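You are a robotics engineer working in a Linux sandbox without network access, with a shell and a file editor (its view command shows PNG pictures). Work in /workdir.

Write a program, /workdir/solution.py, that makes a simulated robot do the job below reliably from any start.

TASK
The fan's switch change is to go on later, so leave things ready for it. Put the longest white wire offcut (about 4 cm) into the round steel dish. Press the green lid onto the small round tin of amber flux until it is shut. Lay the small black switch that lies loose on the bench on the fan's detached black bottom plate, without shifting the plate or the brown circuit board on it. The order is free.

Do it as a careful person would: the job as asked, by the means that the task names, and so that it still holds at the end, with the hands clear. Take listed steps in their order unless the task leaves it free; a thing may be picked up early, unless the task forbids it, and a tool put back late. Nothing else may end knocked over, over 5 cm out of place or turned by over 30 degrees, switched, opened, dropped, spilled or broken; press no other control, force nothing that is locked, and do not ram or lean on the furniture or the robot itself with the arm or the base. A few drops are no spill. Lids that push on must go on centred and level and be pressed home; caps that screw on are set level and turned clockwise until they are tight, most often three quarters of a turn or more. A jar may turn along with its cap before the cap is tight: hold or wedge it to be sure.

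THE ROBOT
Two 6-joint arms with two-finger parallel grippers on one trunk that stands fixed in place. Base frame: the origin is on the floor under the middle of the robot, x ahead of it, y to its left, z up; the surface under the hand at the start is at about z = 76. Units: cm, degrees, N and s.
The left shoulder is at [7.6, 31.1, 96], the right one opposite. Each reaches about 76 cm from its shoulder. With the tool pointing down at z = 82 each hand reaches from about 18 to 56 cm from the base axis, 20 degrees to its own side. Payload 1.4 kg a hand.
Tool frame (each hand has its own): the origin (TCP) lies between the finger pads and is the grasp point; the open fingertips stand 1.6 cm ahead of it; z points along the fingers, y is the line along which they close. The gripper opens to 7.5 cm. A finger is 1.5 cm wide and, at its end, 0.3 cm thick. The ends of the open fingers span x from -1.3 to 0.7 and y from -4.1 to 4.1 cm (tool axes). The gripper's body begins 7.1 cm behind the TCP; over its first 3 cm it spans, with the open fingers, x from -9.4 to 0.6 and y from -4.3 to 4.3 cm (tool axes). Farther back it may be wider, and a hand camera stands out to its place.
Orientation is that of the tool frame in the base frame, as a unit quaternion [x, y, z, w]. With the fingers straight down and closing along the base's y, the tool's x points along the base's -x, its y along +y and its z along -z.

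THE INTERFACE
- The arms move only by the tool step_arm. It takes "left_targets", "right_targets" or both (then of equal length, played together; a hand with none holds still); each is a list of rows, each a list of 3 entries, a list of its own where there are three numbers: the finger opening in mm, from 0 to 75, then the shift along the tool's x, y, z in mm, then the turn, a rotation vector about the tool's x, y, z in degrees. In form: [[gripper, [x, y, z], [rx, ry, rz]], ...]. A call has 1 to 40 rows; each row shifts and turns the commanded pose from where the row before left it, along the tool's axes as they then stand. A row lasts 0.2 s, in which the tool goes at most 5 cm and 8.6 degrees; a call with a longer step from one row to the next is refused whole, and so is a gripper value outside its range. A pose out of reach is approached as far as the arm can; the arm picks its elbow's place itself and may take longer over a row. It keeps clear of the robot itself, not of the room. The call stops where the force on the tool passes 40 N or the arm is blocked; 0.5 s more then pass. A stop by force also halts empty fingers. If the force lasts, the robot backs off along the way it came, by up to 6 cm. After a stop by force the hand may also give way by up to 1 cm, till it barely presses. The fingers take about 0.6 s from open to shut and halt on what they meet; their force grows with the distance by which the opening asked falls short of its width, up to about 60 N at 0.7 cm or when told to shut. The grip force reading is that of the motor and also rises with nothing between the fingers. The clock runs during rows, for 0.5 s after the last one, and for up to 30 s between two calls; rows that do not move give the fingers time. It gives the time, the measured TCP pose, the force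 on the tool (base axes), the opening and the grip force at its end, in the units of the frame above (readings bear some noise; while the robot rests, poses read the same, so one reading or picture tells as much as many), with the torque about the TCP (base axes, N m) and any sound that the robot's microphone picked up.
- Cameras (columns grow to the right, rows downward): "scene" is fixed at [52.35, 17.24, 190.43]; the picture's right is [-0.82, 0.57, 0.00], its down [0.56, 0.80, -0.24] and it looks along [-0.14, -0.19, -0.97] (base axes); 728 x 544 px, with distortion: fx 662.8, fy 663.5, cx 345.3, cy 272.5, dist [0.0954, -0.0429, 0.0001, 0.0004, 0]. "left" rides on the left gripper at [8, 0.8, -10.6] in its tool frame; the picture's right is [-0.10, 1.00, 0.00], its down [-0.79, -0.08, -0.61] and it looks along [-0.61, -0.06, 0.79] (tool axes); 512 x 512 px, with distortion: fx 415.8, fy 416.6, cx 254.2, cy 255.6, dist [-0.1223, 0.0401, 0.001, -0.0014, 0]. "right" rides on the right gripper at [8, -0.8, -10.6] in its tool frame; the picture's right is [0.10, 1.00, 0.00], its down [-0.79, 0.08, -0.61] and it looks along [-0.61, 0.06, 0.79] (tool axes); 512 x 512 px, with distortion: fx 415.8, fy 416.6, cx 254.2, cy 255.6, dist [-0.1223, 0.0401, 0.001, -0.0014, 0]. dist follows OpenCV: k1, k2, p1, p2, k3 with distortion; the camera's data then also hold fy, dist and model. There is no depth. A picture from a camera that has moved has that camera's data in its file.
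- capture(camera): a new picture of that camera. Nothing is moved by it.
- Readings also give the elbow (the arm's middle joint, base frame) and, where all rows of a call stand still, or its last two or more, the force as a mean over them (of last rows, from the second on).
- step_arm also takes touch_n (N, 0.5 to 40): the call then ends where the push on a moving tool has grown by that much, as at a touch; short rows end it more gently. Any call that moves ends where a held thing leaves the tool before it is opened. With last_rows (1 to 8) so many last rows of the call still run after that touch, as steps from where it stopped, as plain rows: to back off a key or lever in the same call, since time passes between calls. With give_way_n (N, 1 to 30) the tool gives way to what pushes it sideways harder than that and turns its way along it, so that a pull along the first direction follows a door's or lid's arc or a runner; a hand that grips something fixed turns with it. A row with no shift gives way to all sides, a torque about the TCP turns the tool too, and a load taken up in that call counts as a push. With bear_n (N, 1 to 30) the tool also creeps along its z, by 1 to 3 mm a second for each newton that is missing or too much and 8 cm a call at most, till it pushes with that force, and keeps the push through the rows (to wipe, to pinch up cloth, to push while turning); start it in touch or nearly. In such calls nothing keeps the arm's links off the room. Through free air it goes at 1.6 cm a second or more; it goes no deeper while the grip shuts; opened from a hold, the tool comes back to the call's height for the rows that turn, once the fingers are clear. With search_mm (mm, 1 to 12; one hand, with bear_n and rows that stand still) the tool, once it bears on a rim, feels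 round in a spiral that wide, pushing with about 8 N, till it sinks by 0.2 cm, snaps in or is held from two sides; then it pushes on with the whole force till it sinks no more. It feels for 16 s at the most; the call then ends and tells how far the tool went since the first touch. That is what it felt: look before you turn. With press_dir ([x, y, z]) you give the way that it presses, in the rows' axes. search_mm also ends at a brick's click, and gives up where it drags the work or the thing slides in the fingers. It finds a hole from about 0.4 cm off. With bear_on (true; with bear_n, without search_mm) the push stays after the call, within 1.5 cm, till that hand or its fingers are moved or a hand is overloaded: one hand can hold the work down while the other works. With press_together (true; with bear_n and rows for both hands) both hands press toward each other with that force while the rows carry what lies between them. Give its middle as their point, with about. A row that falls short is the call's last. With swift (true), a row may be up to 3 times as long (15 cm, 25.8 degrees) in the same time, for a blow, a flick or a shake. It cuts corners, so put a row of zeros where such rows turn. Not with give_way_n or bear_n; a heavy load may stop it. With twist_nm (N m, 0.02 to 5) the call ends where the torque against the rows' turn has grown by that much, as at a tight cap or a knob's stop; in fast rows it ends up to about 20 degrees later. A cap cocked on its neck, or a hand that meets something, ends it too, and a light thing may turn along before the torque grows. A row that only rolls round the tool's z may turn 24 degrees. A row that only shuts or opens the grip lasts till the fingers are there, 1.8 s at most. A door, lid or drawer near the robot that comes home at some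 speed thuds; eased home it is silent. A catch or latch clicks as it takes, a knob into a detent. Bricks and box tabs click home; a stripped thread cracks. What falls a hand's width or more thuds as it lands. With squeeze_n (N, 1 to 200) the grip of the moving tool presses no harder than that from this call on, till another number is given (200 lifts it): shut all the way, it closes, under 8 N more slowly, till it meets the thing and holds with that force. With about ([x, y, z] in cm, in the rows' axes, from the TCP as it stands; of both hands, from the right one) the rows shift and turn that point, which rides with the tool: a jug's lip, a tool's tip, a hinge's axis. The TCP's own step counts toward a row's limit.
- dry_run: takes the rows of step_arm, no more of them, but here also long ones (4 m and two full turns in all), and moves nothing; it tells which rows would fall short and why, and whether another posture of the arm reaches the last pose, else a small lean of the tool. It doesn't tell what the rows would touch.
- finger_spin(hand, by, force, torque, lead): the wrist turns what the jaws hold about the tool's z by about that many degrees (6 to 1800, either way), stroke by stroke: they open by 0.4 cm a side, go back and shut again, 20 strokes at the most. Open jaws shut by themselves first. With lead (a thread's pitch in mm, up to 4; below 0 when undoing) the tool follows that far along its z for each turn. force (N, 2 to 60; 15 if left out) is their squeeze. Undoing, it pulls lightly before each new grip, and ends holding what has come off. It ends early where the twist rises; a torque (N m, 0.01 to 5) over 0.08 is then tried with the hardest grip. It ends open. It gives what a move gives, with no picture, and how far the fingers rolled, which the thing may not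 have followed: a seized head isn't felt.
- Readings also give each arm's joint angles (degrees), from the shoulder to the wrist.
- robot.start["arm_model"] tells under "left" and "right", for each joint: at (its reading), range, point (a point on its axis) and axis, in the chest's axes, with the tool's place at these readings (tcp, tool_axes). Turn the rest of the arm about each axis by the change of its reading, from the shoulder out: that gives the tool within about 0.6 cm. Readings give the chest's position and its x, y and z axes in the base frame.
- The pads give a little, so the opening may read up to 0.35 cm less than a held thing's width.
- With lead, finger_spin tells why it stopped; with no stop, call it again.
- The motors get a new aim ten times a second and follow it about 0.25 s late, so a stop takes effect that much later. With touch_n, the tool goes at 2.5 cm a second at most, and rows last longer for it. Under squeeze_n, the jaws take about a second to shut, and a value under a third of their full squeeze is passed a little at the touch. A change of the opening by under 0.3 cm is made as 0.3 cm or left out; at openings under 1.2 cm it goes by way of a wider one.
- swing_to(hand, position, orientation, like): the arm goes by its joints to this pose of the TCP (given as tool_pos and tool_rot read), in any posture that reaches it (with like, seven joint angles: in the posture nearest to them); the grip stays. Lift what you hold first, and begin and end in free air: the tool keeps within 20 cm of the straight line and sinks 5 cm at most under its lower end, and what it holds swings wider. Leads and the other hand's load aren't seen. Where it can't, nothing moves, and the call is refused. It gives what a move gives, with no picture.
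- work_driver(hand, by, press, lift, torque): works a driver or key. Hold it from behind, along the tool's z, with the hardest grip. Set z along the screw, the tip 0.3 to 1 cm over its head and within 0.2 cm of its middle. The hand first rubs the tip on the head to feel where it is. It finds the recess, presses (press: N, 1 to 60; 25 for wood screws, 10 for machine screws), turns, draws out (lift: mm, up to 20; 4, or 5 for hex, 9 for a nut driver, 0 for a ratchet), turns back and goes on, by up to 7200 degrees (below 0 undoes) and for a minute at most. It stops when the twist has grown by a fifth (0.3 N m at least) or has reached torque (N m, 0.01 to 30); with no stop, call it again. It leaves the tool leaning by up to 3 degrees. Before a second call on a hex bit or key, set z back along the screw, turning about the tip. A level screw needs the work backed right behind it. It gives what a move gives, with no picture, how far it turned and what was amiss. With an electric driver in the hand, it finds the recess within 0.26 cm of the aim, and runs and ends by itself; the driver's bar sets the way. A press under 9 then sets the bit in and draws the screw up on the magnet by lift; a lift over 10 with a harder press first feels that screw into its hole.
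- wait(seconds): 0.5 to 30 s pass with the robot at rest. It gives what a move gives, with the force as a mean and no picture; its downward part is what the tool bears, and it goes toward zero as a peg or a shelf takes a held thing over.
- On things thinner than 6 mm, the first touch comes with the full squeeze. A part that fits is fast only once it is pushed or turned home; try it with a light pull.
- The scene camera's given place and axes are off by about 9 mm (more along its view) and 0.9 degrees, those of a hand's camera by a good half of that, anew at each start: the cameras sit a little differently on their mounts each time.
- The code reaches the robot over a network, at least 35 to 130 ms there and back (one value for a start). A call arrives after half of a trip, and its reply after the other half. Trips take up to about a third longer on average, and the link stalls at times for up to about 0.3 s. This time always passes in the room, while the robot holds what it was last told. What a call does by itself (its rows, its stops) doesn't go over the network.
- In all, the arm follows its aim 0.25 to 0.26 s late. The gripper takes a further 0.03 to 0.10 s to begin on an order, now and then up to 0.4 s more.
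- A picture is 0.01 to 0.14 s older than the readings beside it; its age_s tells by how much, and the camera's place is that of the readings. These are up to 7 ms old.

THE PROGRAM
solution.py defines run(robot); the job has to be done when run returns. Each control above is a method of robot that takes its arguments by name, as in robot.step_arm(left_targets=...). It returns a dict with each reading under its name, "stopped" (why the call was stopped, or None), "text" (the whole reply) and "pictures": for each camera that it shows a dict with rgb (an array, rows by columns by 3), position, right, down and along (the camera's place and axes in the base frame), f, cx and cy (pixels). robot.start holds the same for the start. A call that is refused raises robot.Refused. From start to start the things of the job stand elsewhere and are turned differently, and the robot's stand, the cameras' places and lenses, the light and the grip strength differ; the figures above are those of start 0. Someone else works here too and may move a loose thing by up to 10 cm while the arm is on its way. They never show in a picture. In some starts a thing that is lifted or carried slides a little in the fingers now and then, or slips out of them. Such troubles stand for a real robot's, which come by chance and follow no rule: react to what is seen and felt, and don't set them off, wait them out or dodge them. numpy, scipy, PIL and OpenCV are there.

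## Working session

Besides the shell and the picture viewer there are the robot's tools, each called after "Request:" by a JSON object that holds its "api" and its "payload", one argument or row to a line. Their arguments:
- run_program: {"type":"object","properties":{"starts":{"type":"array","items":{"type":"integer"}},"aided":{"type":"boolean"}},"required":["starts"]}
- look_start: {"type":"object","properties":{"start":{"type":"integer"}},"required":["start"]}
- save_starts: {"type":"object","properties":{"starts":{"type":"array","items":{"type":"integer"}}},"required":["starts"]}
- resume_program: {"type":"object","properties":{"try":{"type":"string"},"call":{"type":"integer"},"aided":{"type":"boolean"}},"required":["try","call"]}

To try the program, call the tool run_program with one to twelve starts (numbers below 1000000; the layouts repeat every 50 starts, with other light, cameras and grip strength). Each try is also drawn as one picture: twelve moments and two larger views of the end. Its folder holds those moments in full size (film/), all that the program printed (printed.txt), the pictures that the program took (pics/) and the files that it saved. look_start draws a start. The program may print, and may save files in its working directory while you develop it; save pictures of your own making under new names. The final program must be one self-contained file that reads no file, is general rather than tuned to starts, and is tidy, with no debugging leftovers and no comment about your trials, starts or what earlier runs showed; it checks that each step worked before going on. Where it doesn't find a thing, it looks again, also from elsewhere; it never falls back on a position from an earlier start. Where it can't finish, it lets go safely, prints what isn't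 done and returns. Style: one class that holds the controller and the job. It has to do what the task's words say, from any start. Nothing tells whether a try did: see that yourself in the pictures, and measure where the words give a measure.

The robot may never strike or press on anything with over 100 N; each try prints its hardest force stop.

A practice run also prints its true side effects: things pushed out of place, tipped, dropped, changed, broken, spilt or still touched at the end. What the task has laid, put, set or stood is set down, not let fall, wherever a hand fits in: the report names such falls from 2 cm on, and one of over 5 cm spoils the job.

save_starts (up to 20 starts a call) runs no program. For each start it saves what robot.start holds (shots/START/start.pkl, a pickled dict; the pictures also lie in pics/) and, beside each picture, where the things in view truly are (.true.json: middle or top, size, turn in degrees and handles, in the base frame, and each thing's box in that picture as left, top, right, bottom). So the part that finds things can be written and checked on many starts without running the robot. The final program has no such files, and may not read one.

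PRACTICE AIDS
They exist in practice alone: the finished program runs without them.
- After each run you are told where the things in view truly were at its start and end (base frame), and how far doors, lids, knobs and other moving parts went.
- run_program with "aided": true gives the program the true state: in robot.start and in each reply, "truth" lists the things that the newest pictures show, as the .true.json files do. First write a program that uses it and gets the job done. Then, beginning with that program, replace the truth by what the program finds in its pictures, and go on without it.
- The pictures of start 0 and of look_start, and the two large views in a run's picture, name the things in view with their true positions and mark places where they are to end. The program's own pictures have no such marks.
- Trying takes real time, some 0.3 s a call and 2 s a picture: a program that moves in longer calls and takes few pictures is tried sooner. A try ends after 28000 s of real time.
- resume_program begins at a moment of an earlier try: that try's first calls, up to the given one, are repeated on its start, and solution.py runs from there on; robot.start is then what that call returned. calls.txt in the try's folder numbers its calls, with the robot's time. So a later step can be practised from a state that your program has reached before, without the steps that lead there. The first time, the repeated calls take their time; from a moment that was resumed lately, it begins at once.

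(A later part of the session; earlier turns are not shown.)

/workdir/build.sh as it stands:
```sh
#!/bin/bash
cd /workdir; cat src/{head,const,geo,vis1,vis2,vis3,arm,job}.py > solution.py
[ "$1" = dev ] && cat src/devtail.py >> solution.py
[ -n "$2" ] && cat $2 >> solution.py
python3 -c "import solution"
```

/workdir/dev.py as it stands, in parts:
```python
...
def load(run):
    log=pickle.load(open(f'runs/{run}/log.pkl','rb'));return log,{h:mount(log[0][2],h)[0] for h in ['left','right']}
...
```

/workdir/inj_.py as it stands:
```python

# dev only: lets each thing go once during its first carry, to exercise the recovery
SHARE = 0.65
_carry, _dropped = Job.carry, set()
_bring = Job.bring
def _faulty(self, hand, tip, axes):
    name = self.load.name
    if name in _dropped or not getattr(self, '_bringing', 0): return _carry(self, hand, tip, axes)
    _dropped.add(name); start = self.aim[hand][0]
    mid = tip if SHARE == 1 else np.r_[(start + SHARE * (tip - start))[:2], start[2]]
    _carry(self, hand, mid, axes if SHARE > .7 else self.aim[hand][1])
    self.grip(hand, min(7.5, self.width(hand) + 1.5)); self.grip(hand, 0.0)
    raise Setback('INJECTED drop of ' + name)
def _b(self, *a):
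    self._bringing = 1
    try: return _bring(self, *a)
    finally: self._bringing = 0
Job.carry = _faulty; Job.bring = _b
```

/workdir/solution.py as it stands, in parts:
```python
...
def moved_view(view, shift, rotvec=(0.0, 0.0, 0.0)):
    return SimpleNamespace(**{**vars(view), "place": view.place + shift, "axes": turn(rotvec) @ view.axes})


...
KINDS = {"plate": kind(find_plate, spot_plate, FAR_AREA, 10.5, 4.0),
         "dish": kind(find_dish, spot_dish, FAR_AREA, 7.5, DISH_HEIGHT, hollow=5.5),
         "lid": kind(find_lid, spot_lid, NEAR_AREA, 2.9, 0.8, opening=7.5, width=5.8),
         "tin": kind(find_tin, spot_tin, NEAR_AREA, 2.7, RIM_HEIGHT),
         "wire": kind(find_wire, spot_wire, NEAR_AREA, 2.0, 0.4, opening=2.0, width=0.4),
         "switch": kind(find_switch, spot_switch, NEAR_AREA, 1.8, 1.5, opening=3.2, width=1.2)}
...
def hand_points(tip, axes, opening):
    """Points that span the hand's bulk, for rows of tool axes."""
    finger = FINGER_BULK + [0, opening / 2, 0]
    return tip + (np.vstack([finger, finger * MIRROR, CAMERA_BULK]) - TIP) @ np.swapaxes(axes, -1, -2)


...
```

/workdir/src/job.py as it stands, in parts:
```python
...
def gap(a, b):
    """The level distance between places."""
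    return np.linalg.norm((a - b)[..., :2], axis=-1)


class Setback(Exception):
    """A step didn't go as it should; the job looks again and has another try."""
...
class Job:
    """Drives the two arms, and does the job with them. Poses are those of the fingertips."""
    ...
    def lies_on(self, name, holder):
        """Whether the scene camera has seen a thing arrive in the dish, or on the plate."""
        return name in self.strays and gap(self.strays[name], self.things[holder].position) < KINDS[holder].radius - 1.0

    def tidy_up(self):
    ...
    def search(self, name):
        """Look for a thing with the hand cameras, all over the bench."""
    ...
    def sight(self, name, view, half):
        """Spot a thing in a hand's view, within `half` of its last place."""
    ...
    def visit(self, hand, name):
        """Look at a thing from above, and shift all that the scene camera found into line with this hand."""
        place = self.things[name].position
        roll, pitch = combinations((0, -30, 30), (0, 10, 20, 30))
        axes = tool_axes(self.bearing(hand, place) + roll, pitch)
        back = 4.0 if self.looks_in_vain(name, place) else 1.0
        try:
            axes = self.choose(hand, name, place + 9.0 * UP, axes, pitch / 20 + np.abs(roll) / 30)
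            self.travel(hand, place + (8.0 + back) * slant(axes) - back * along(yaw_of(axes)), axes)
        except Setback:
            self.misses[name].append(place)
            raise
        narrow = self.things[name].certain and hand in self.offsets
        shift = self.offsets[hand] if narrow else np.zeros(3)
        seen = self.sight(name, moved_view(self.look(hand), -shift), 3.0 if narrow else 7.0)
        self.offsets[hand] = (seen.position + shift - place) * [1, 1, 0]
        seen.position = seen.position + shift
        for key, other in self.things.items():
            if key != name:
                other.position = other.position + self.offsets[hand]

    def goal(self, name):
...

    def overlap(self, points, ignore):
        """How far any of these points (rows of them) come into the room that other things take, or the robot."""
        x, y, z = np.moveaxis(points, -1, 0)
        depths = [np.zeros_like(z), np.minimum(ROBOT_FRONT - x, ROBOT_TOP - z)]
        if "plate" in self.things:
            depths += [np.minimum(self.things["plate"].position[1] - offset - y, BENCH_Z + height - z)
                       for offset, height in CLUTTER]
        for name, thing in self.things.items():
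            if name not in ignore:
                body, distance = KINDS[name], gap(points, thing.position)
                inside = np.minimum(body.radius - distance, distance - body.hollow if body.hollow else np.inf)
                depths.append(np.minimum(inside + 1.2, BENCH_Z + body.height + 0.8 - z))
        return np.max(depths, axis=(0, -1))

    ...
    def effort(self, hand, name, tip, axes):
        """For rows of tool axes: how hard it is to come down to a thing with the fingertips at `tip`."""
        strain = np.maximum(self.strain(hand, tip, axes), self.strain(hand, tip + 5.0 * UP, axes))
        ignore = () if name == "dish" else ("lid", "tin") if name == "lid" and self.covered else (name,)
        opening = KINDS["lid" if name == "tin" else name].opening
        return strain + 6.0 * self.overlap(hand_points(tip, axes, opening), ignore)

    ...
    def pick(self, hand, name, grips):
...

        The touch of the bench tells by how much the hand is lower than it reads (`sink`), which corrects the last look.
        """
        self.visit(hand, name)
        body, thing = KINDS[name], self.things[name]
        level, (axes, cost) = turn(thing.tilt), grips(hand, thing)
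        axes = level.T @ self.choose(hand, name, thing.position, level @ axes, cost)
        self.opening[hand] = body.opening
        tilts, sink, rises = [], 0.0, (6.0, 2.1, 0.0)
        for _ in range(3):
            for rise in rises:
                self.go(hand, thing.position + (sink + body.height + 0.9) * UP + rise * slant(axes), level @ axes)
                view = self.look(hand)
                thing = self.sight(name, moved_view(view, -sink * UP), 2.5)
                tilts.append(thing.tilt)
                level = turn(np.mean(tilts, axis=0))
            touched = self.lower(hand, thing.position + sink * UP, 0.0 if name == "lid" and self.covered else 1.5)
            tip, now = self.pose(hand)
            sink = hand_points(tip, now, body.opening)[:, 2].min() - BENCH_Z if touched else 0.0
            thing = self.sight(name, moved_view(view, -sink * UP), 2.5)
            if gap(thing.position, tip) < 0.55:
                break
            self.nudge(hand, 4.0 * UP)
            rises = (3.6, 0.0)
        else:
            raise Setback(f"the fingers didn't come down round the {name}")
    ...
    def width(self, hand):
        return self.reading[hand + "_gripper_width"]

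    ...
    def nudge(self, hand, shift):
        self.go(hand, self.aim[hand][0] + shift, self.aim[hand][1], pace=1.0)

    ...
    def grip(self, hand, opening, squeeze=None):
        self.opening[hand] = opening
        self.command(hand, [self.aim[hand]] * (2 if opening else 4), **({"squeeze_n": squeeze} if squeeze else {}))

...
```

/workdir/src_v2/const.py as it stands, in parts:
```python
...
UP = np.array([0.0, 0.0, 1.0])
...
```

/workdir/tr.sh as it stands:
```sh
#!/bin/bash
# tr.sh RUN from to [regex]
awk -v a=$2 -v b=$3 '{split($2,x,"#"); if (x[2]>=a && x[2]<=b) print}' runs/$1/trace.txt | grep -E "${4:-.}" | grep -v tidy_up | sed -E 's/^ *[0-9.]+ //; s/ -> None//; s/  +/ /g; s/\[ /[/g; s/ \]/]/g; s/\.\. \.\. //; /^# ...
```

```bash
cd /workdir && python3 - <<'E'
def sub(f,a,b):
    s=open(f).read(); assert s.count(a)==1,(f,a,s.count(a)); open(f,'w').write(s.replace(a,b))
sub('src/job.py','''        self.offsets[hand] = (seen.position + shift - place) * [1, 1, 0]
        seen.position = seen.position + shift
        for key, other in self.things.items():
            if key != name:
                other.position = other.position + self.offsets[hand]
''','''        self.offsets[hand] = shift + (seen.position - place) * [1, 1, 0]
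        for thing in self.things.values():
            thing.position = thing.position + (shift if thing is seen else self.offsets[hand])
''')
sub('src/job.py','''        """Look at a thing from above, and shift all that the scene camera found into line with this hand."""
''','''        """Look at a thing from above, and shift all that the scene camera found into line with this hand.

        A stray may lie among clutter, so the look for it is narrowed by the shift that the last visit needed.
        """
''')
E
cat > inj.py <<'E'

# dev only: lets each thing go once during its first carry, to exercise the recovery
SHARE = @F@
_dropped, _bring, _command = set(), Job.bring, Job.command
def _faulty(self, hand, poses, **k):
    if not getattr(self, '_bringing', 0) or len(poses) < 5 or self.load.name in _dropped: return _command(self, hand, poses, **k)
    name = self.load.name; _dropped.add(name)
    _command(self, hand, poses[:int(SHARE * len(poses))])
    self.grip(hand, min(7.5, self.width(hand) + 1.5))
    self.nudge(hand, 3 * UP); self.grip(hand, 0.0)
    raise Setback('INJECTED drop of ' + name)
def _b(self, *a):
    self._bringing = 1
    try: return _bring(self, *a)
    finally: self._bringing = 0
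Job.command = _faulty; Job.bring = _b
E
sed 's/@F@/0.6/' inj.py > inj_.py; ./build.sh dev inj_.py; awk 'length>120{print FILENAME":"FNR": "length}' src/{head,const,geo,vis1,vis2,vis3,arm,job}.py; echo ok
```

```text
ok
```

Request:
{"api": "run_program", "payload": {
  "starts": [30,32,33,34],
  "aided": true
}}

```text
start 30: the program ran to its end; ended at 363 s after 304 calls; force stops 0; side effects: none; picture: runs/020_start30/film.png
truly, at the start (base frame, cm): white wire offcut middle [45.3, 8.3, 76.2], turned 139.0 degrees; screw dish middle [55.0, 22.0, 78.1], turned -90.0 degrees; flux tin lid middle [26.6, -15.0, 76.4], turned -104.0 degrees; flux tin middle [35.6, 19.3, 76.9], turned 32.0 degrees; new power switch middle [32.8, -1.7, 76.7], turned 83.0 degrees; fan bottom plate middle [60.4, -11.4, 78.7], turned -68.0 degrees; new power switch button middle [33.0, -0.1, 76.4], slid to -0.0 (shut 0.0, open 0.3); torch charging plug middle [28.8, -35.1, 79.7], turned -90.0 degrees; torch slider middle [23.1, -35.5, 79.2], slid to 0.0 (shut 0.0, open 0.7); yellow torch middle [24.9, -35.5, 77.5], turned -90.0 degrees; red battery connector middle [61.1, -12.2, 80.7], turned -68.0 degrees; black battery wire middle [61.1, -8.9, 79.6]; worn power switch button middle [58.1, -22.8, 80.7], slid to -0.0 (shut 0.0, open 0.3); worn power switch middle [58.9, -21.4, 80.5], turned -118.0 degrees; red battery wire middle [62.3, -11.0, 81.5]; fan control board middle [61.9, -17.9, 80.7], turned -118.0 degrees
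truly, at the end (base frame, cm): white wire offcut middle [56.0, 22.7, 77.6], turned 172.0 degrees; screw dish middle [56.8, 22.8, 78.1], turned -97.0 degrees; flux tin lid middle [35.6, 19.3, 77.6], turned -51.0 degrees; new power switch middle [55.4, -8.3, 80.6], turned 25.0 degrees; fan bottom plate middle [60.4, -11.4, 78.7], turned -68.0 degrees; soldering iron plug middle [25.3, -50.8, 81.0], turned -90.0 degrees; soldering iron switch middle [24.9, -43.5, 80.0], turned to -12.0 degrees (shut -12.0, open 12.0); power strip plug middle [34.3, -50.8, 81.0], turned -90.0 degrees; power strip switch middle [34.0, -43.5, 80.0], turned to 12.0 degrees (shut -12.0, open 12.0); torch charging plug middle [28.8, -35.1, 79.7], turned -90.0 degrees; torch slider middle [23.1, -35.5, 79.2], slid to 0.0 (shut 0.0, open 0.7); yellow torch middle [24.9, -35.5, 77.5], turned -90.0 degrees; power strip cord middle [44.5, -43.5, 79.0]; red meter lead middle [50.3, 40.4, 76.3]; charger lead middle [51.5, -36.1, 77.8]; soldering iron cord middle [36.4, -54.6, 66.2]
truly, parts that move: new power switch button slides from 0 (shut) to 3 (open) mm: -0 at the start, -0 to -0 on the way, -0 at the end; torch slider slides from 0 (shut) to 7 (open) mm: 0 at the start, 0 to 0 on the way, 0 at the end; worn power switch button slides from 0 (shut) to 3 (open) mm: -0 at the start, -0 to -0 on the way, -0 at the end; voltmeter dial turns from 0 (shut) to 90 (open) degrees: 0 at the start, 0 to 0 on the way, 0 at the end; soldering iron switch turns from -12 (shut) to 12 (open) degrees: -12 at the start, -12 to -12 on the way, -12 at the end; power strip switch turns from -12 (shut) to 12 (open) degrees: 12 at the start, 12 to 12 on the way, 12 at the end; night lamp slider slides from 0 (shut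) to 5 (open) mm: 0 at the start, 0 to 0 on the way, 0 at the end
Done.
['30:INJECTED drop of wire', "40:the switch isn't where it was", '71:INJECTED drop of lid', '90:the hand met something on its way down', '122:INJECTED drop of switch', "255:the switch isn't where it was"] t 363.2 calls 305 real 315

start 32: the program ran to its end; ended at 510 s after 462 calls; force stops 0; side effects: screw dish was pushed out of place; picture: runs/020_start32/film.png
truly, at the start (base frame, cm): white wire offcut middle [42.8, 27.8, 76.2], turned -103.0 degrees; screw dish middle [55.0, 27.0, 78.1], turned -90.0 degrees; flux tin lid middle [28.7, -3.7, 76.4], turned -73.0 degrees; flux tin middle [34.1, 7.8, 76.9], turned 39.0 degrees; new power switch middle [37.2, -2.0, 76.7], turned -81.0 degrees; fan bottom plate middle [60.4, -6.4, 78.7], turned -68.0 degrees; new power switch button middle [37.5, -3.6, 76.4], slid to -0.0 (shut 0.0, open 0.3); yellow torch middle [24.9, -30.5, 77.5], turned -90.0 degrees; teal cross screwdriver middle [64.3, 21.2, 77.4], turned 38.0 degrees; red meter lead middle [50.3, 45.4, 76.3]; worn power switch button middle [58.1, -17.8, 80.7], slid to -0.0 (shut 0.0, open 0.3); worn power switch middle [58.9, -16.4, 80.5], turned -118.0 degrees; red battery connector middle [61.1, -7.2, 80.7], turned -68.0 degrees; black battery wire middle [61.1, -3.9, 79.6]; red battery wire middle [62.3, -6.0, 81.5]; power strip switch middle [34.0, -38.5, 80.0], turned to 12.0 degrees (shut -12.0, open 12.0)
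truly, at the end (base frame, cm): white wire offcut middle [48.2, 24.9, 77.6], turned 120.0 degrees; screw dish middle [53.1, 27.8, 78.1], turned -136.0 degrees; flux tin lid middle [34.1, 7.9, 77.6], turned -47.0 degrees; new power switch middle [55.5, -3.6, 80.6], turned 32.0 degrees; fan bottom plate middle [60.4, -6.4, 78.7], turned -68.0 degrees; soldering iron plug middle [25.3, -45.8, 81.0], turned -90.0 degrees; power strip plug middle [34.3, -45.8, 81.0], turned -90.0 degrees; soldering iron switch middle [24.9, -38.5, 80.0], turned to -12.0 degrees (shut -12.0, open 12.0); power strip switch middle [34.0, -38.5, 80.0], turned to 12.0 degrees (shut -12.0, open 12.0); torch charging plug middle [28.8, -30.1, 79.7], turned -90.0 degrees; torch slider middle [23.1, -30.5, 79.2], slid to 0.0 (shut 0.0, open 0.7); yellow torch middle [24.9, -30.5, 77.5], turned -90.0 degrees; power strip cord middle [44.5, -38.5, 79.0]; red meter lead middle [50.2, 45.4, 76.3]; soldering iron cord middle [36.4, -49.6, 66.2]; charger lead middle [51.5, -31.1, 77.8]
truly, parts that move: new power switch button slides from 0 (shut) to 3 (open) mm: -0 at the start, -0 to -0 on the way, -0 at the end; worn power switch button slides from 0 (shut) to 3 (open) mm: -0 at the start, -0 to -0 on the way, -0 at the end; power strip switch turns from -12 (shut) to 12 (open) degrees: 12 at the start, 12 to 12 on the way, 12 at the end; voltmeter dial turns from 0 (shut) to 90 (open) degrees: 0 at the start, 0 to 0 on the way, 0 at the end; soldering iron switch turns from -12 (shut) to 12 (open) degrees: -12 at the start, -12 to -12 on the way, -12 at the end; torch slider slides from 0 (shut) to 7 (open) mm: 0 at the start, 0 to 0 on the way, 0 at the end; fan speed slider slides from 0 (shut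) to 5 (open) mm: 0 at the start, 0 to 0 on the way, 0 at the end; night lamp slider slides from 0 (shut) to 5 (open) mm: 0 at the start, 0 to 0 on the way, 0 at the end
Not done: the white wire offcut is not in the dish (the wire isn't where it was)
['30:INJECTED drop of wire', '63:INJECTED drop of switch', '93:INJECTED drop of lid', "148:the wire didn't stay in the fingers", "285:the wire isn't where it was", "323:the dish isn't where it was", '349:the left arm fell short', "386:the dish isn't where it was", "452:the fingers didn't come down round the wire", "460:the wire isn't where it was"] t 509.6 calls 463 real 465

start 33: the program ran to its end; ended at 346 s after 312 calls; force stops 0; side effects: none; picture: runs/020_start33/film.png
truly, at the start (base frame, cm): white wire offcut middle [43.5, -2.9, 76.2], turned 49.0 degrees; screw dish middle [55.0, 22.0, 78.1], turned -90.0 degrees; flux tin lid middle [40.5, -19.7, 76.4], turned -88.0 degrees; flux tin middle [39.5, 19.8, 76.9], turned -143.0 degrees; new power switch middle [27.6, -15.6, 76.7], turned 10.0 degrees; fan bottom plate middle [60.4, -11.4, 78.7], turned -68.0 degrees; new power switch button middle [29.2, -15.3, 76.4], slid to -0.0 (shut 0.0, open 0.3); yellow torch middle [24.9, -35.5, 77.5], turned -90.0 degrees; worn power switch button middle [58.1, -22.8, 80.7], slid to -0.0 (shut 0.0, open 0.3); worn power switch middle [58.9, -21.4, 80.5], turned -118.0 degrees; power strip switch middle [34.0, -43.5, 80.0], turned to 12.0 degrees (shut -12.0, open 12.0); soldering iron switch middle [24.9, -43.5, 80.0], turned to -12.0 degrees (shut -12.0, open 12.0); red battery connector middle [61.1, -12.2, 80.7], turned -68.0 degrees; fan speed slider middle [60.5, -21.9, 81.2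], slid to 0.0 (shut 0.0, open 0.5); red battery wire middle [62.3, -11.0, 81.5]; teal cross screwdriver middle [64.3, 16.2, 77.4], turned 38.0 degrees
truly, at the end (base frame, cm): white wire offcut middle [54.0, 21.8, 77.6], turned -11.0 degrees; screw dish middle [55.0, 22.0, 78.1], turned -90.0 degrees; flux tin lid middle [39.5, 19.8, 77.6], turned -21.0 degrees; flux tin middle [39.5, 19.8, 76.9], turned -143.0 degrees; new power switch middle [55.3, -8.5, 80.6], turned 25.0 degrees; fan bottom plate middle [60.4, -11.4, 78.7], turned -68.0 degrees; soldering iron plug middle [25.3, -50.8, 81.0], turned -90.0 degrees; soldering iron switch middle [24.9, -43.5, 80.0], turned to -12.0 degrees (shut -12.0, open 12.0); power strip plug middle [34.3, -50.8, 81.0], turned -90.0 degrees; power strip switch middle [34.0, -43.5, 80.0], turned to 12.0 degrees (shut -12.0, open 12.0); torch charging plug middle [28.8, -35.1, 79.7], turned -90.0 degrees; torch slider middle [23.1, -35.5, 79.2], slid to 0.0 (shut 0.0, open 0.7); yellow torch middle [24.9, -35.5, 77.5], turned -90.0 degrees; power strip cord middle [44.5, -43.5, 79.0]; red meter lead middle [50.3, 40.4, 76.3]; soldering iron cord middle [36.4, -54.6, 66.2]
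truly, parts that move: new power switch button slides from 0 (shut) to 3 (open) mm: -0 at the start, -0 to -0 on the way, -0 at the end; worn power switch button slides from 0 (shut) to 3 (open) mm: -0 at the start, -0 to -0 on the way, -0 at the end; power strip switch turns from -12 (shut) to 12 (open) degrees: 12 at the start, 12 to 12 on the way, 12 at the end; soldering iron switch turns from -12 (shut) to 12 (open) degrees: -12 at the start, -12 to -12 on the way, -12 at the end; fan speed slider slides from 0 (shut) to 5 (open) mm: 0 at the start, 0 to 0 on the way, 0 at the end; torch slider slides from 0 (shut) to 7 (open) mm: 0 at the start, 0 to 0 on the way, 0 at the end; night lamp slider slides from 0 (shut) to 5 (open) mm: 0 at the start, 0 to 0 on the way, 0 at the end
Done.
['29:INJECTED drop of wire', '62:INJECTED drop of switch', '65:the left hand has no safe way to the lid', 'relay', '135:INJECTED drop of lid'] t 346.3 calls 313 real 306

start 34: the program ran to its end; ended at 407 s after 381 calls; force stops 0; side effects: none; picture: runs/020_start34/film.png
truly, at the start (base frame, cm): white wire offcut middle [47.5, 15.0, 76.2], turned -93.0 degrees; screw dish middle [60.0, 17.0, 78.1], turned -90.0 degrees; flux tin lid middle [38.3, -18.4, 76.4], turned -82.0 degrees; flux tin middle [43.6, -1.5, 76.9], turned -113.0 degrees; new power switch middle [47.7, -15.4, 76.7], turned 45.0 degrees; fan bottom plate middle [65.4, -16.4, 78.7], turned -68.0 degrees; new power switch button middle [48.8, -14.2, 76.4], slid to -0.0 (shut 0.0, open 0.3); torch slider middle [28.1, -40.5, 79.2], slid to 0.0 (shut 0.0, open 0.7); yellow torch middle [29.9, -40.5, 77.5], turned -90.0 degrees; red meter lead middle [55.3, 35.4, 76.3];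 soldering iron switch middle [29.9, -48.5, 80.0], turned to -12.0 degrees (shut -12.0, open 12.0); black meter lead middle [57.5, 53.3, 76.3]; worn power switch button middle [63.1, -27.8, 80.7], slid to -0.0 (shut 0.0, open 0.3); worn power switch middle [63.9, -26.4, 80.5], turned -118.0 degrees; red battery connector middle [66.1, -17.2, 80.7], turned -68.0 degrees; voltmeter dial middle [63.6, 45.0, 79.3], turned to 0.0 degrees (shut 0.0, open 90.0)
truly, at the end (base frame, cm): white wire offcut middle [59.5, 17.1, 77.6], turned -16.0 degrees; screw dish middle [60.0, 17.0, 78.1], turned -90.0 degrees; flux tin lid middle [41.9, -1.8, 77.6], turned -85.0 degrees; flux tin middle [41.9, -1.8, 76.9], turned -125.0 degrees; new power switch middle [59.9, -13.7, 80.7], turned 17.0 degrees; fan bottom plate middle [65.4, -16.4, 78.7], turned -68.0 degrees; soldering iron switch middle [29.9, -48.5, 80.0], turned to -12.0 degrees (shut -12.0, open 12.0); soldering iron plug middle [30.3, -55.8, 81.0], turned -90.0 degrees; torch slider middle [28.1, -40.5, 79.2], slid to 0.0 (shut 0.0, open 0.7); torch charging plug middle [33.8, -40.1, 79.7], turned -90.0 degrees; yellow torch middle [29.9, -40.5, 77.5], turned -90.0 degrees; power strip switch middle [39.0, -48.5, 80.0], turned to 12.0 degrees (shut -12.0, open 12.0); power strip plug middle [39.3, -55.8, 81.0], turned -90.0 degrees; power strip cord middle [49.5, -48.5, 79.0]; charger lead middle [56.5, -41.1, 77.8]; soldering iron cord middle [41.4, -59.6, 66.2]
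truly, parts that move: new power switch button slides from 0 (shut) to 3 (open) mm: -0 at the start, -0 to -0 on the way, -0 at the end; torch slider slides from 0 (shut) to 7 (open) mm: 0 at the start, 0 to 0 on the way, 0 at the end; soldering iron switch turns from -12 (shut) to 12 (open) degrees: -12 at the start, -12 to -12 on the way, -12 at the end; worn power switch button slides from 0 (shut) to 3 (open) mm: -0 at the start, -0 to -0 on the way, -0 at the end; voltmeter dial turns from 0 (shut) to 90 (open) degrees: 0 at the start, 0 to 0 on the way, 0 at the end; power strip switch turns from -12 (shut) to 12 (open) degrees: 12 at the start, 12 to 12 on the way, 12 at the end; fan speed slider slides from 0 (shut) to 5 (open) mm: 0 at the start, 0 to 0 on the way, 0 at the end; night lamp slider slides from 0 (shut) to 5 (open) mm: 0 at the start, 0 to 0 on the way, 0 at the end
Done.
["12:the wire isn't where it was", '47:INJECTED drop of switch', '77:INJECTED drop of lid', '107:INJECTED drop of wire', "223:the tin isn't under the lid"] t 406.8 calls 382 real 360
```

```bash
cd /workdir && ./tr.sh 020_start30 71 95 . 230; echo ...; ./tr.sh 020_start30 235 262 'survey|XX|sight' 230; echo; ./tr.sh 020_start32 28 34 . 250;  ./tr.sh 020_start32 94 152 . 230
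```

```text
#71 XX carry Setback('INJECTED drop of lid')
#74 survey plate [61.4 -10.1 76.] y21 s0.91; dish [56.2 23.2 76.] y0 s0.76; lid [32.8 4.6 76.] y0 s0.45; tin [36.6 20.6 76.] y0 s0.91; wire [49.6 17.2 76.] y0 s0.00; switch [43. -2.2 76.] y0 s0.00
#74 choose left wire [49.6 17.2 85.] -> <-16,10,0>
#77 sight wire view 3.00 -> [51.44 18.86 76.] y155 s0.65 TRUE [48.8, 15.9, 76.2] y157.0 t0
#77 choose left wire [50.01 14.86 76.] -> <-36,8,8>
#79 sight wire view 2.50 -> [49.79 14.68 76.] y158 s0.65 TRUE [48.8, 15.9, 76.2] y157.0 t0
#81 sight wire view 2.50 -> [49.47 14.86 76.] y158 s0.66 TRUE [48.8, 15.9, 76.2] y157.0 t0
#83 sight wire view 2.50 -> [49.2 15.27 76.] y158 s0.65 TRUE [48.8, 15.9, 76.2] y157.0 t0
#90 XX lower Setback('the hand met something on its way down')
#93 survey plate [61.4 -10.1 76.] y21 s0.91; dish [57.8 24.4 76.] y0 s0.81; lid [32.8 4.6 76.] y0 s0.45; tin [36.6 20.6 76.] y0 s0.90; wire [49.6 17.2 76.] y0 s0.00; switch [43. -2.2 76.] y0 s0.00
#93 choose right switch [43. -2.2 85.] -> <37,10,0>
...
#252 survey plate [61.4 -10.1 76.] y21 s0.88; dish [57.8 24.2 76.] y0 s0.79; lid [36.4 20.8 76.] y0 s0.44; tin [24.2 -34.6 76.] y0 s0.43; switch [46.2 -6.8 76.] y0 s0.00
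#255 XX sight Setback("the switch isn't where it was")
#258 survey plate [61.4 -10.1 76.] y21 s0.88; dish [57.8 24.2 76.] y0 s0.79; lid [36.4 20.8 76.] y0 s0.44; tin [24.2 -34.6 76.] y0 s0.43; switch [46.2 -6.8 76.] y0 s0.00
#261 sight switch view 3.00 -> [46.15 -7.57 76.] y35 s0.43 TRUE [44.7, -8.2, 76.6] y33.0 t178

#30 XX carry Setback('INJECTED drop of wire')
#33 survey plate [61.1 -8.9 76.] y21 s0.95; dish [55.2 24.8 76.] y0 s0.82; lid [29. -6.6 76.] y0 s0.43; tin [34.4 5. 76.] y0 s0.88; wire [49.2 27.4 76.] y0 s0.00; switch [37.9 -5.5 76.] y0 s0.08
#33 choose right switch [37.9 -5.5 85.] -> <38,10,0>
#96 survey plate [61.1 -8.9 76.] y21 s0.95; dish [55.2 24.8 76.] y0 s0.81; lid [32.4 -0.6 76.] y0 s0.38; tin [34.4 5. 76.] y0 s0.90; wire [49.2 27.4 76.] y0 s0.00; switch [44.4 -8.6 76.] y0 s0.00
#96 choose left wire [49.2 27.4 85.] -> <-3,10,0>
#99 sight wire view 3.00 -> [48.88 30.14 76.] y95 s0.60 TRUE [48.9, 28.2, 79.1] y150.0 t59
#99 choose left wire [47.79 32.59 76.] -> <-97,-0,0>
#101 sight wire view 2.50 -> [48.2 31.92 76.] y95 s0.62 TRUE [48.9, 28.2, 79.1] y150.0 t59
#103 sight wire view 2.50 -> [48.15 32.46 76.] y95 s0.61 TRUE [48.9, 28.2, 79.1] y149.0 t59
#105 sight wire view 2.50 -> [48.06 33.63 76.] y95 s0.61 TRUE [48.7, 28.6, 79.1] y139.0 t57
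#114 lower left [48.06 33.63 76.] 1.50 -> True tip [49.41 32.15 76.97] lag 1.92 w 1.86 F 6.8
#114 sight wire view 2.50 -> [48.15 34.26 76.] y95 s0.60 TRUE [49.0, 28.1, 79.0] y147.0 t54
#117 sight wire view 2.50 -> [48.11 35.74 76.] y95 s0.59 TRUE [49.4, 29.1, 77.6] y131.0 t90
#119 sight wire view 2.50 -> [48.29 35.79 76.] y95 s0.61 TRUE [49.1, 29.4, 77.6] y126.0 t90
#129 lower left [48.29 35.79 76.81] 1.50 -> True tip [47.79 35.92 77.4] lag 1.79 w 2.16 F 9.6
#129 sight wire view 2.50 -> [48.33 36.15 76.] y95 s0.61 TRUE [49.1, 31.2, 77.6] y115.0 t86
#132 sight wire view 2.50 -> [48.2 37.45 76.] y95 s0.61 TRUE [49.2, 31.2, 77.6] y104.0 t90
#134 sight wire view 2.50 -> [48.38 37.81 76.] y95 s0.62 TRUE [49.1, 31.3, 77.6] y103.0 t89
#144 lower left [48.38 37.81 77.36] 1.50 -> True tip [48.43 38.05 77.98] lag 1.82 w 2.11 F 5.0
#144 sight wire view 2.50 -> [48.47 37.99 76.] y95 s0.61 TRUE [48.9, 32.2, 77.7] y97.0 t86
#148 XX pick Setback("the wire didn't stay in the fingers")
#151 survey plate [61.1 -8.9 76.] y21 s0.95; dish [53.6 27. 76.] y0 s0.85; lid [32.4 -0.6 76.] y0 s0.37; tin [34.4 5. 76.] y0 s0.90; switch [44.4 -8.6 76.] y0 s0.00; wire [53.4 19.2 76.] y0 s0.00
#151 choose right switch [44.4 -8.6 85.] -> <29,10,0>
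```

```bash
cd /workdir && python3 - <<'E'
def sub(f,a,b):
    s=open(f).read(); assert s.count(a)==1,(f,a,s.count(a)); open(f,'w').write(s.replace(a,b))
sub('src/job.py','''        return name in self.strays and gap(self.strays[name], self.things[holder].position) < KINDS[holder].radius - 1.0
''','''        inside = 0.92 * KINDS[holder].radius
        return name in self.strays and gap(self.strays[name], self.things[holder].position) < inside
''')
sub('src/job.py','''    def overlap(self, points, ignore):
        """How far any of these points (rows of them) come into the room that other things take, or the robot."""
''','''    def overlap(self, points, targets):
        """How far any of these points (rows of them) come into the robot, other things or a hollow target's wall."""
''')
sub('src/job.py','''            if name not in ignore:
                body, distance = KINDS[name], gap(points, thing.position)
                inside = np.minimum(body.radius - distance, distance - body.hollow if body.hollow else np.inf)
''','''            body, distance = KINDS[name], gap(points, thing.position)
            if name not in targets or body.hollow:
                inside = np.minimum(body.radius - distance, distance - body.hollow if name in targets else np.inf)
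''')
sub('src/job.py','''        ignore = () if name == "dish" else ("lid", "tin") if name == "lid" and self.covered else (name,)
''','''        targets = ("lid", "tin") if name == "lid" and self.covered else (name,)
''')
sub('src/job.py','hand_points(tip, axes, opening), ignore)','hand_points(tip, axes, opening), targets)')
sub('src/job.py','''        tilts, sink, rises = [], 0.0, (6.0, 2.1, 0.0)
''','''        planned, tilts, sink, rises = thing.position, [], 0.0, (6.0, 2.1, 0.0)
''')
sub('src/job.py','''                thing = self.sight(name, moved_view(view, -sink * UP), 2.5)
                tilts.append(thing.tilt)
''','''                thing = self.sight(name, moved_view(view, -sink * UP), 2.5)
                if gap(thing.position, planned) > 3.0:
                    raise Setback(f"the {name} isn't where the grip was planned for")
                tilts.append(thing.tilt)
''')
E
./build.sh; awk 'length>120{print FILENAME":"FNR": "length}' solution.py; python3 - <<'E'
import re,glob,numpy as np
D=[]
for f in sorted(glob.glob('/workdir/runs/01[4678]_*/trace.txt')):
    first=None
    for l in open(f):
        m=re.search(r'#(\d+) sight (wire|switch|lid) view ([\d.]+) -> \[\s*([-\d.]+)\s+([-\d.]+)',l)
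        if re.search(r' (pick|survey) ',l): first=None
        if m:
            p=np.array([float(m.group(4)),float(m.group(5))])
            if float(m.group(3))>5: first=p
            elif first is not None: D.append((round(float(np.linalg.norm(p-first)),2),f.split('/')[3],m.group(1),m.group(2)))
D.sort(reverse=True); print(len(D),D[:14])
E
cat t31.py | head -40
```

```text
500 [(2.49, '017_start28', '346', 'switch'), (2.45, '017_start28', '708', 'switch'), (2.4, '017_start28', '607', 'switch'), (2.4, '017_start28', '445', 'switch'), (2.28, '017_start28', '874', 'switch'), (2.26, '017_start28', '92', 'switch'), (2.26, '017_start28', '180', 'switch'), (2.25, '017_start28', '351', 'switch'), (2.25, '017_start28', '217', 'switch'), (2.18, '017_start28', '713', 'switch'), (2.17, '017_start28', '450', 'switch'), (2.16, '017_start28', '612', 'switch'), (2.14, '017_start28', '879', 'switch'), (2.09, '017_start28', '185', 'switch')]
from dev import *
N={'wire': 'white wire offcut', 'lid': 'flux tin lid', 'tin': 'flux tin', 'switch': 'new power switch', 'dish': 'screw dish', 'plate': 'fan bottom plate'}
for s in range(40):
    d=pickle.load(open(f'shots/{s}/start.pkl','rb'))
    T={}
    for f in glob.glob(f'shots/{s}/pics/*scene*.true.json')+glob.glob(f'shots/{s}/*scene*.true.json'):
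        j=json.load(open(f)); j=j if isinstance(j,list) else j.get('things',j)
        T.update({t['name']:t for t in j})
    J=Job.__new__(Job);J.chest=np.array(d['chest position']);J.models=d['arm_model'];J.covered=False
    J.things={k:sighting(T[n]['centre'],T[n]['yaw']+90) for k,n in N.items() if k in('lid','tin','dish','plate')}
    c={h:J.seating_grips(h,J.things['lid'])[1].min() for h in SIDES}
    print(s,'lid',J.things['lid'].position[:2],'tin',J.things['tin'].position[:2],'L %.1f R %.1f'%(c['left'],c['right']),'d',[int(gap(J.shoulder(h),J.things['tin'].position)) for h in SIDES])
```

```bash
cd /workdir && ls && ./build.sh && wc solution.py && ls runs | tail -20
```

```text
an1.py
base.py
bp.py
build.sh
dev.py
e1.py
e2.py
e3.py
ex.py
ex_.py
fing.py
inj.py
inj_.py
kin.py
lg.py
mont.py
ortho.py
pics
res.py
runs
shots
solution.py
src
src_v1
src_v2
start0
t1.py
t10.py
t11.py
t12.py
t13.py
t14.py
t15.py
t16.py
t17.py
t18.py
t19.py
t2.py
t20.py
t21.py
t22.py
t23.py
t24.py
t25.py
t26.py
t27.py
t28.py
t29.py
t3.py
t30.py
t31.py
t32.py
t33.py
t34.py
t35.py
t36.py
t37.py
t38.out
t38.py
t39.py
t4.py
t5.py
t6.py
t7.py
t8.py
t9.py
tab.py
tr.sh
v
vo.py
 1258  7415 61380 solution.py
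017_start26
017_start27
017_start28
017_start29
018_start36
018_start37
018_start38
018_start39
018_start52
018_start53
018_start54
018_start65
019_start30
019_start31
019_start32
019_start33
020_start30
020_start32
020_start33
020_start34
```

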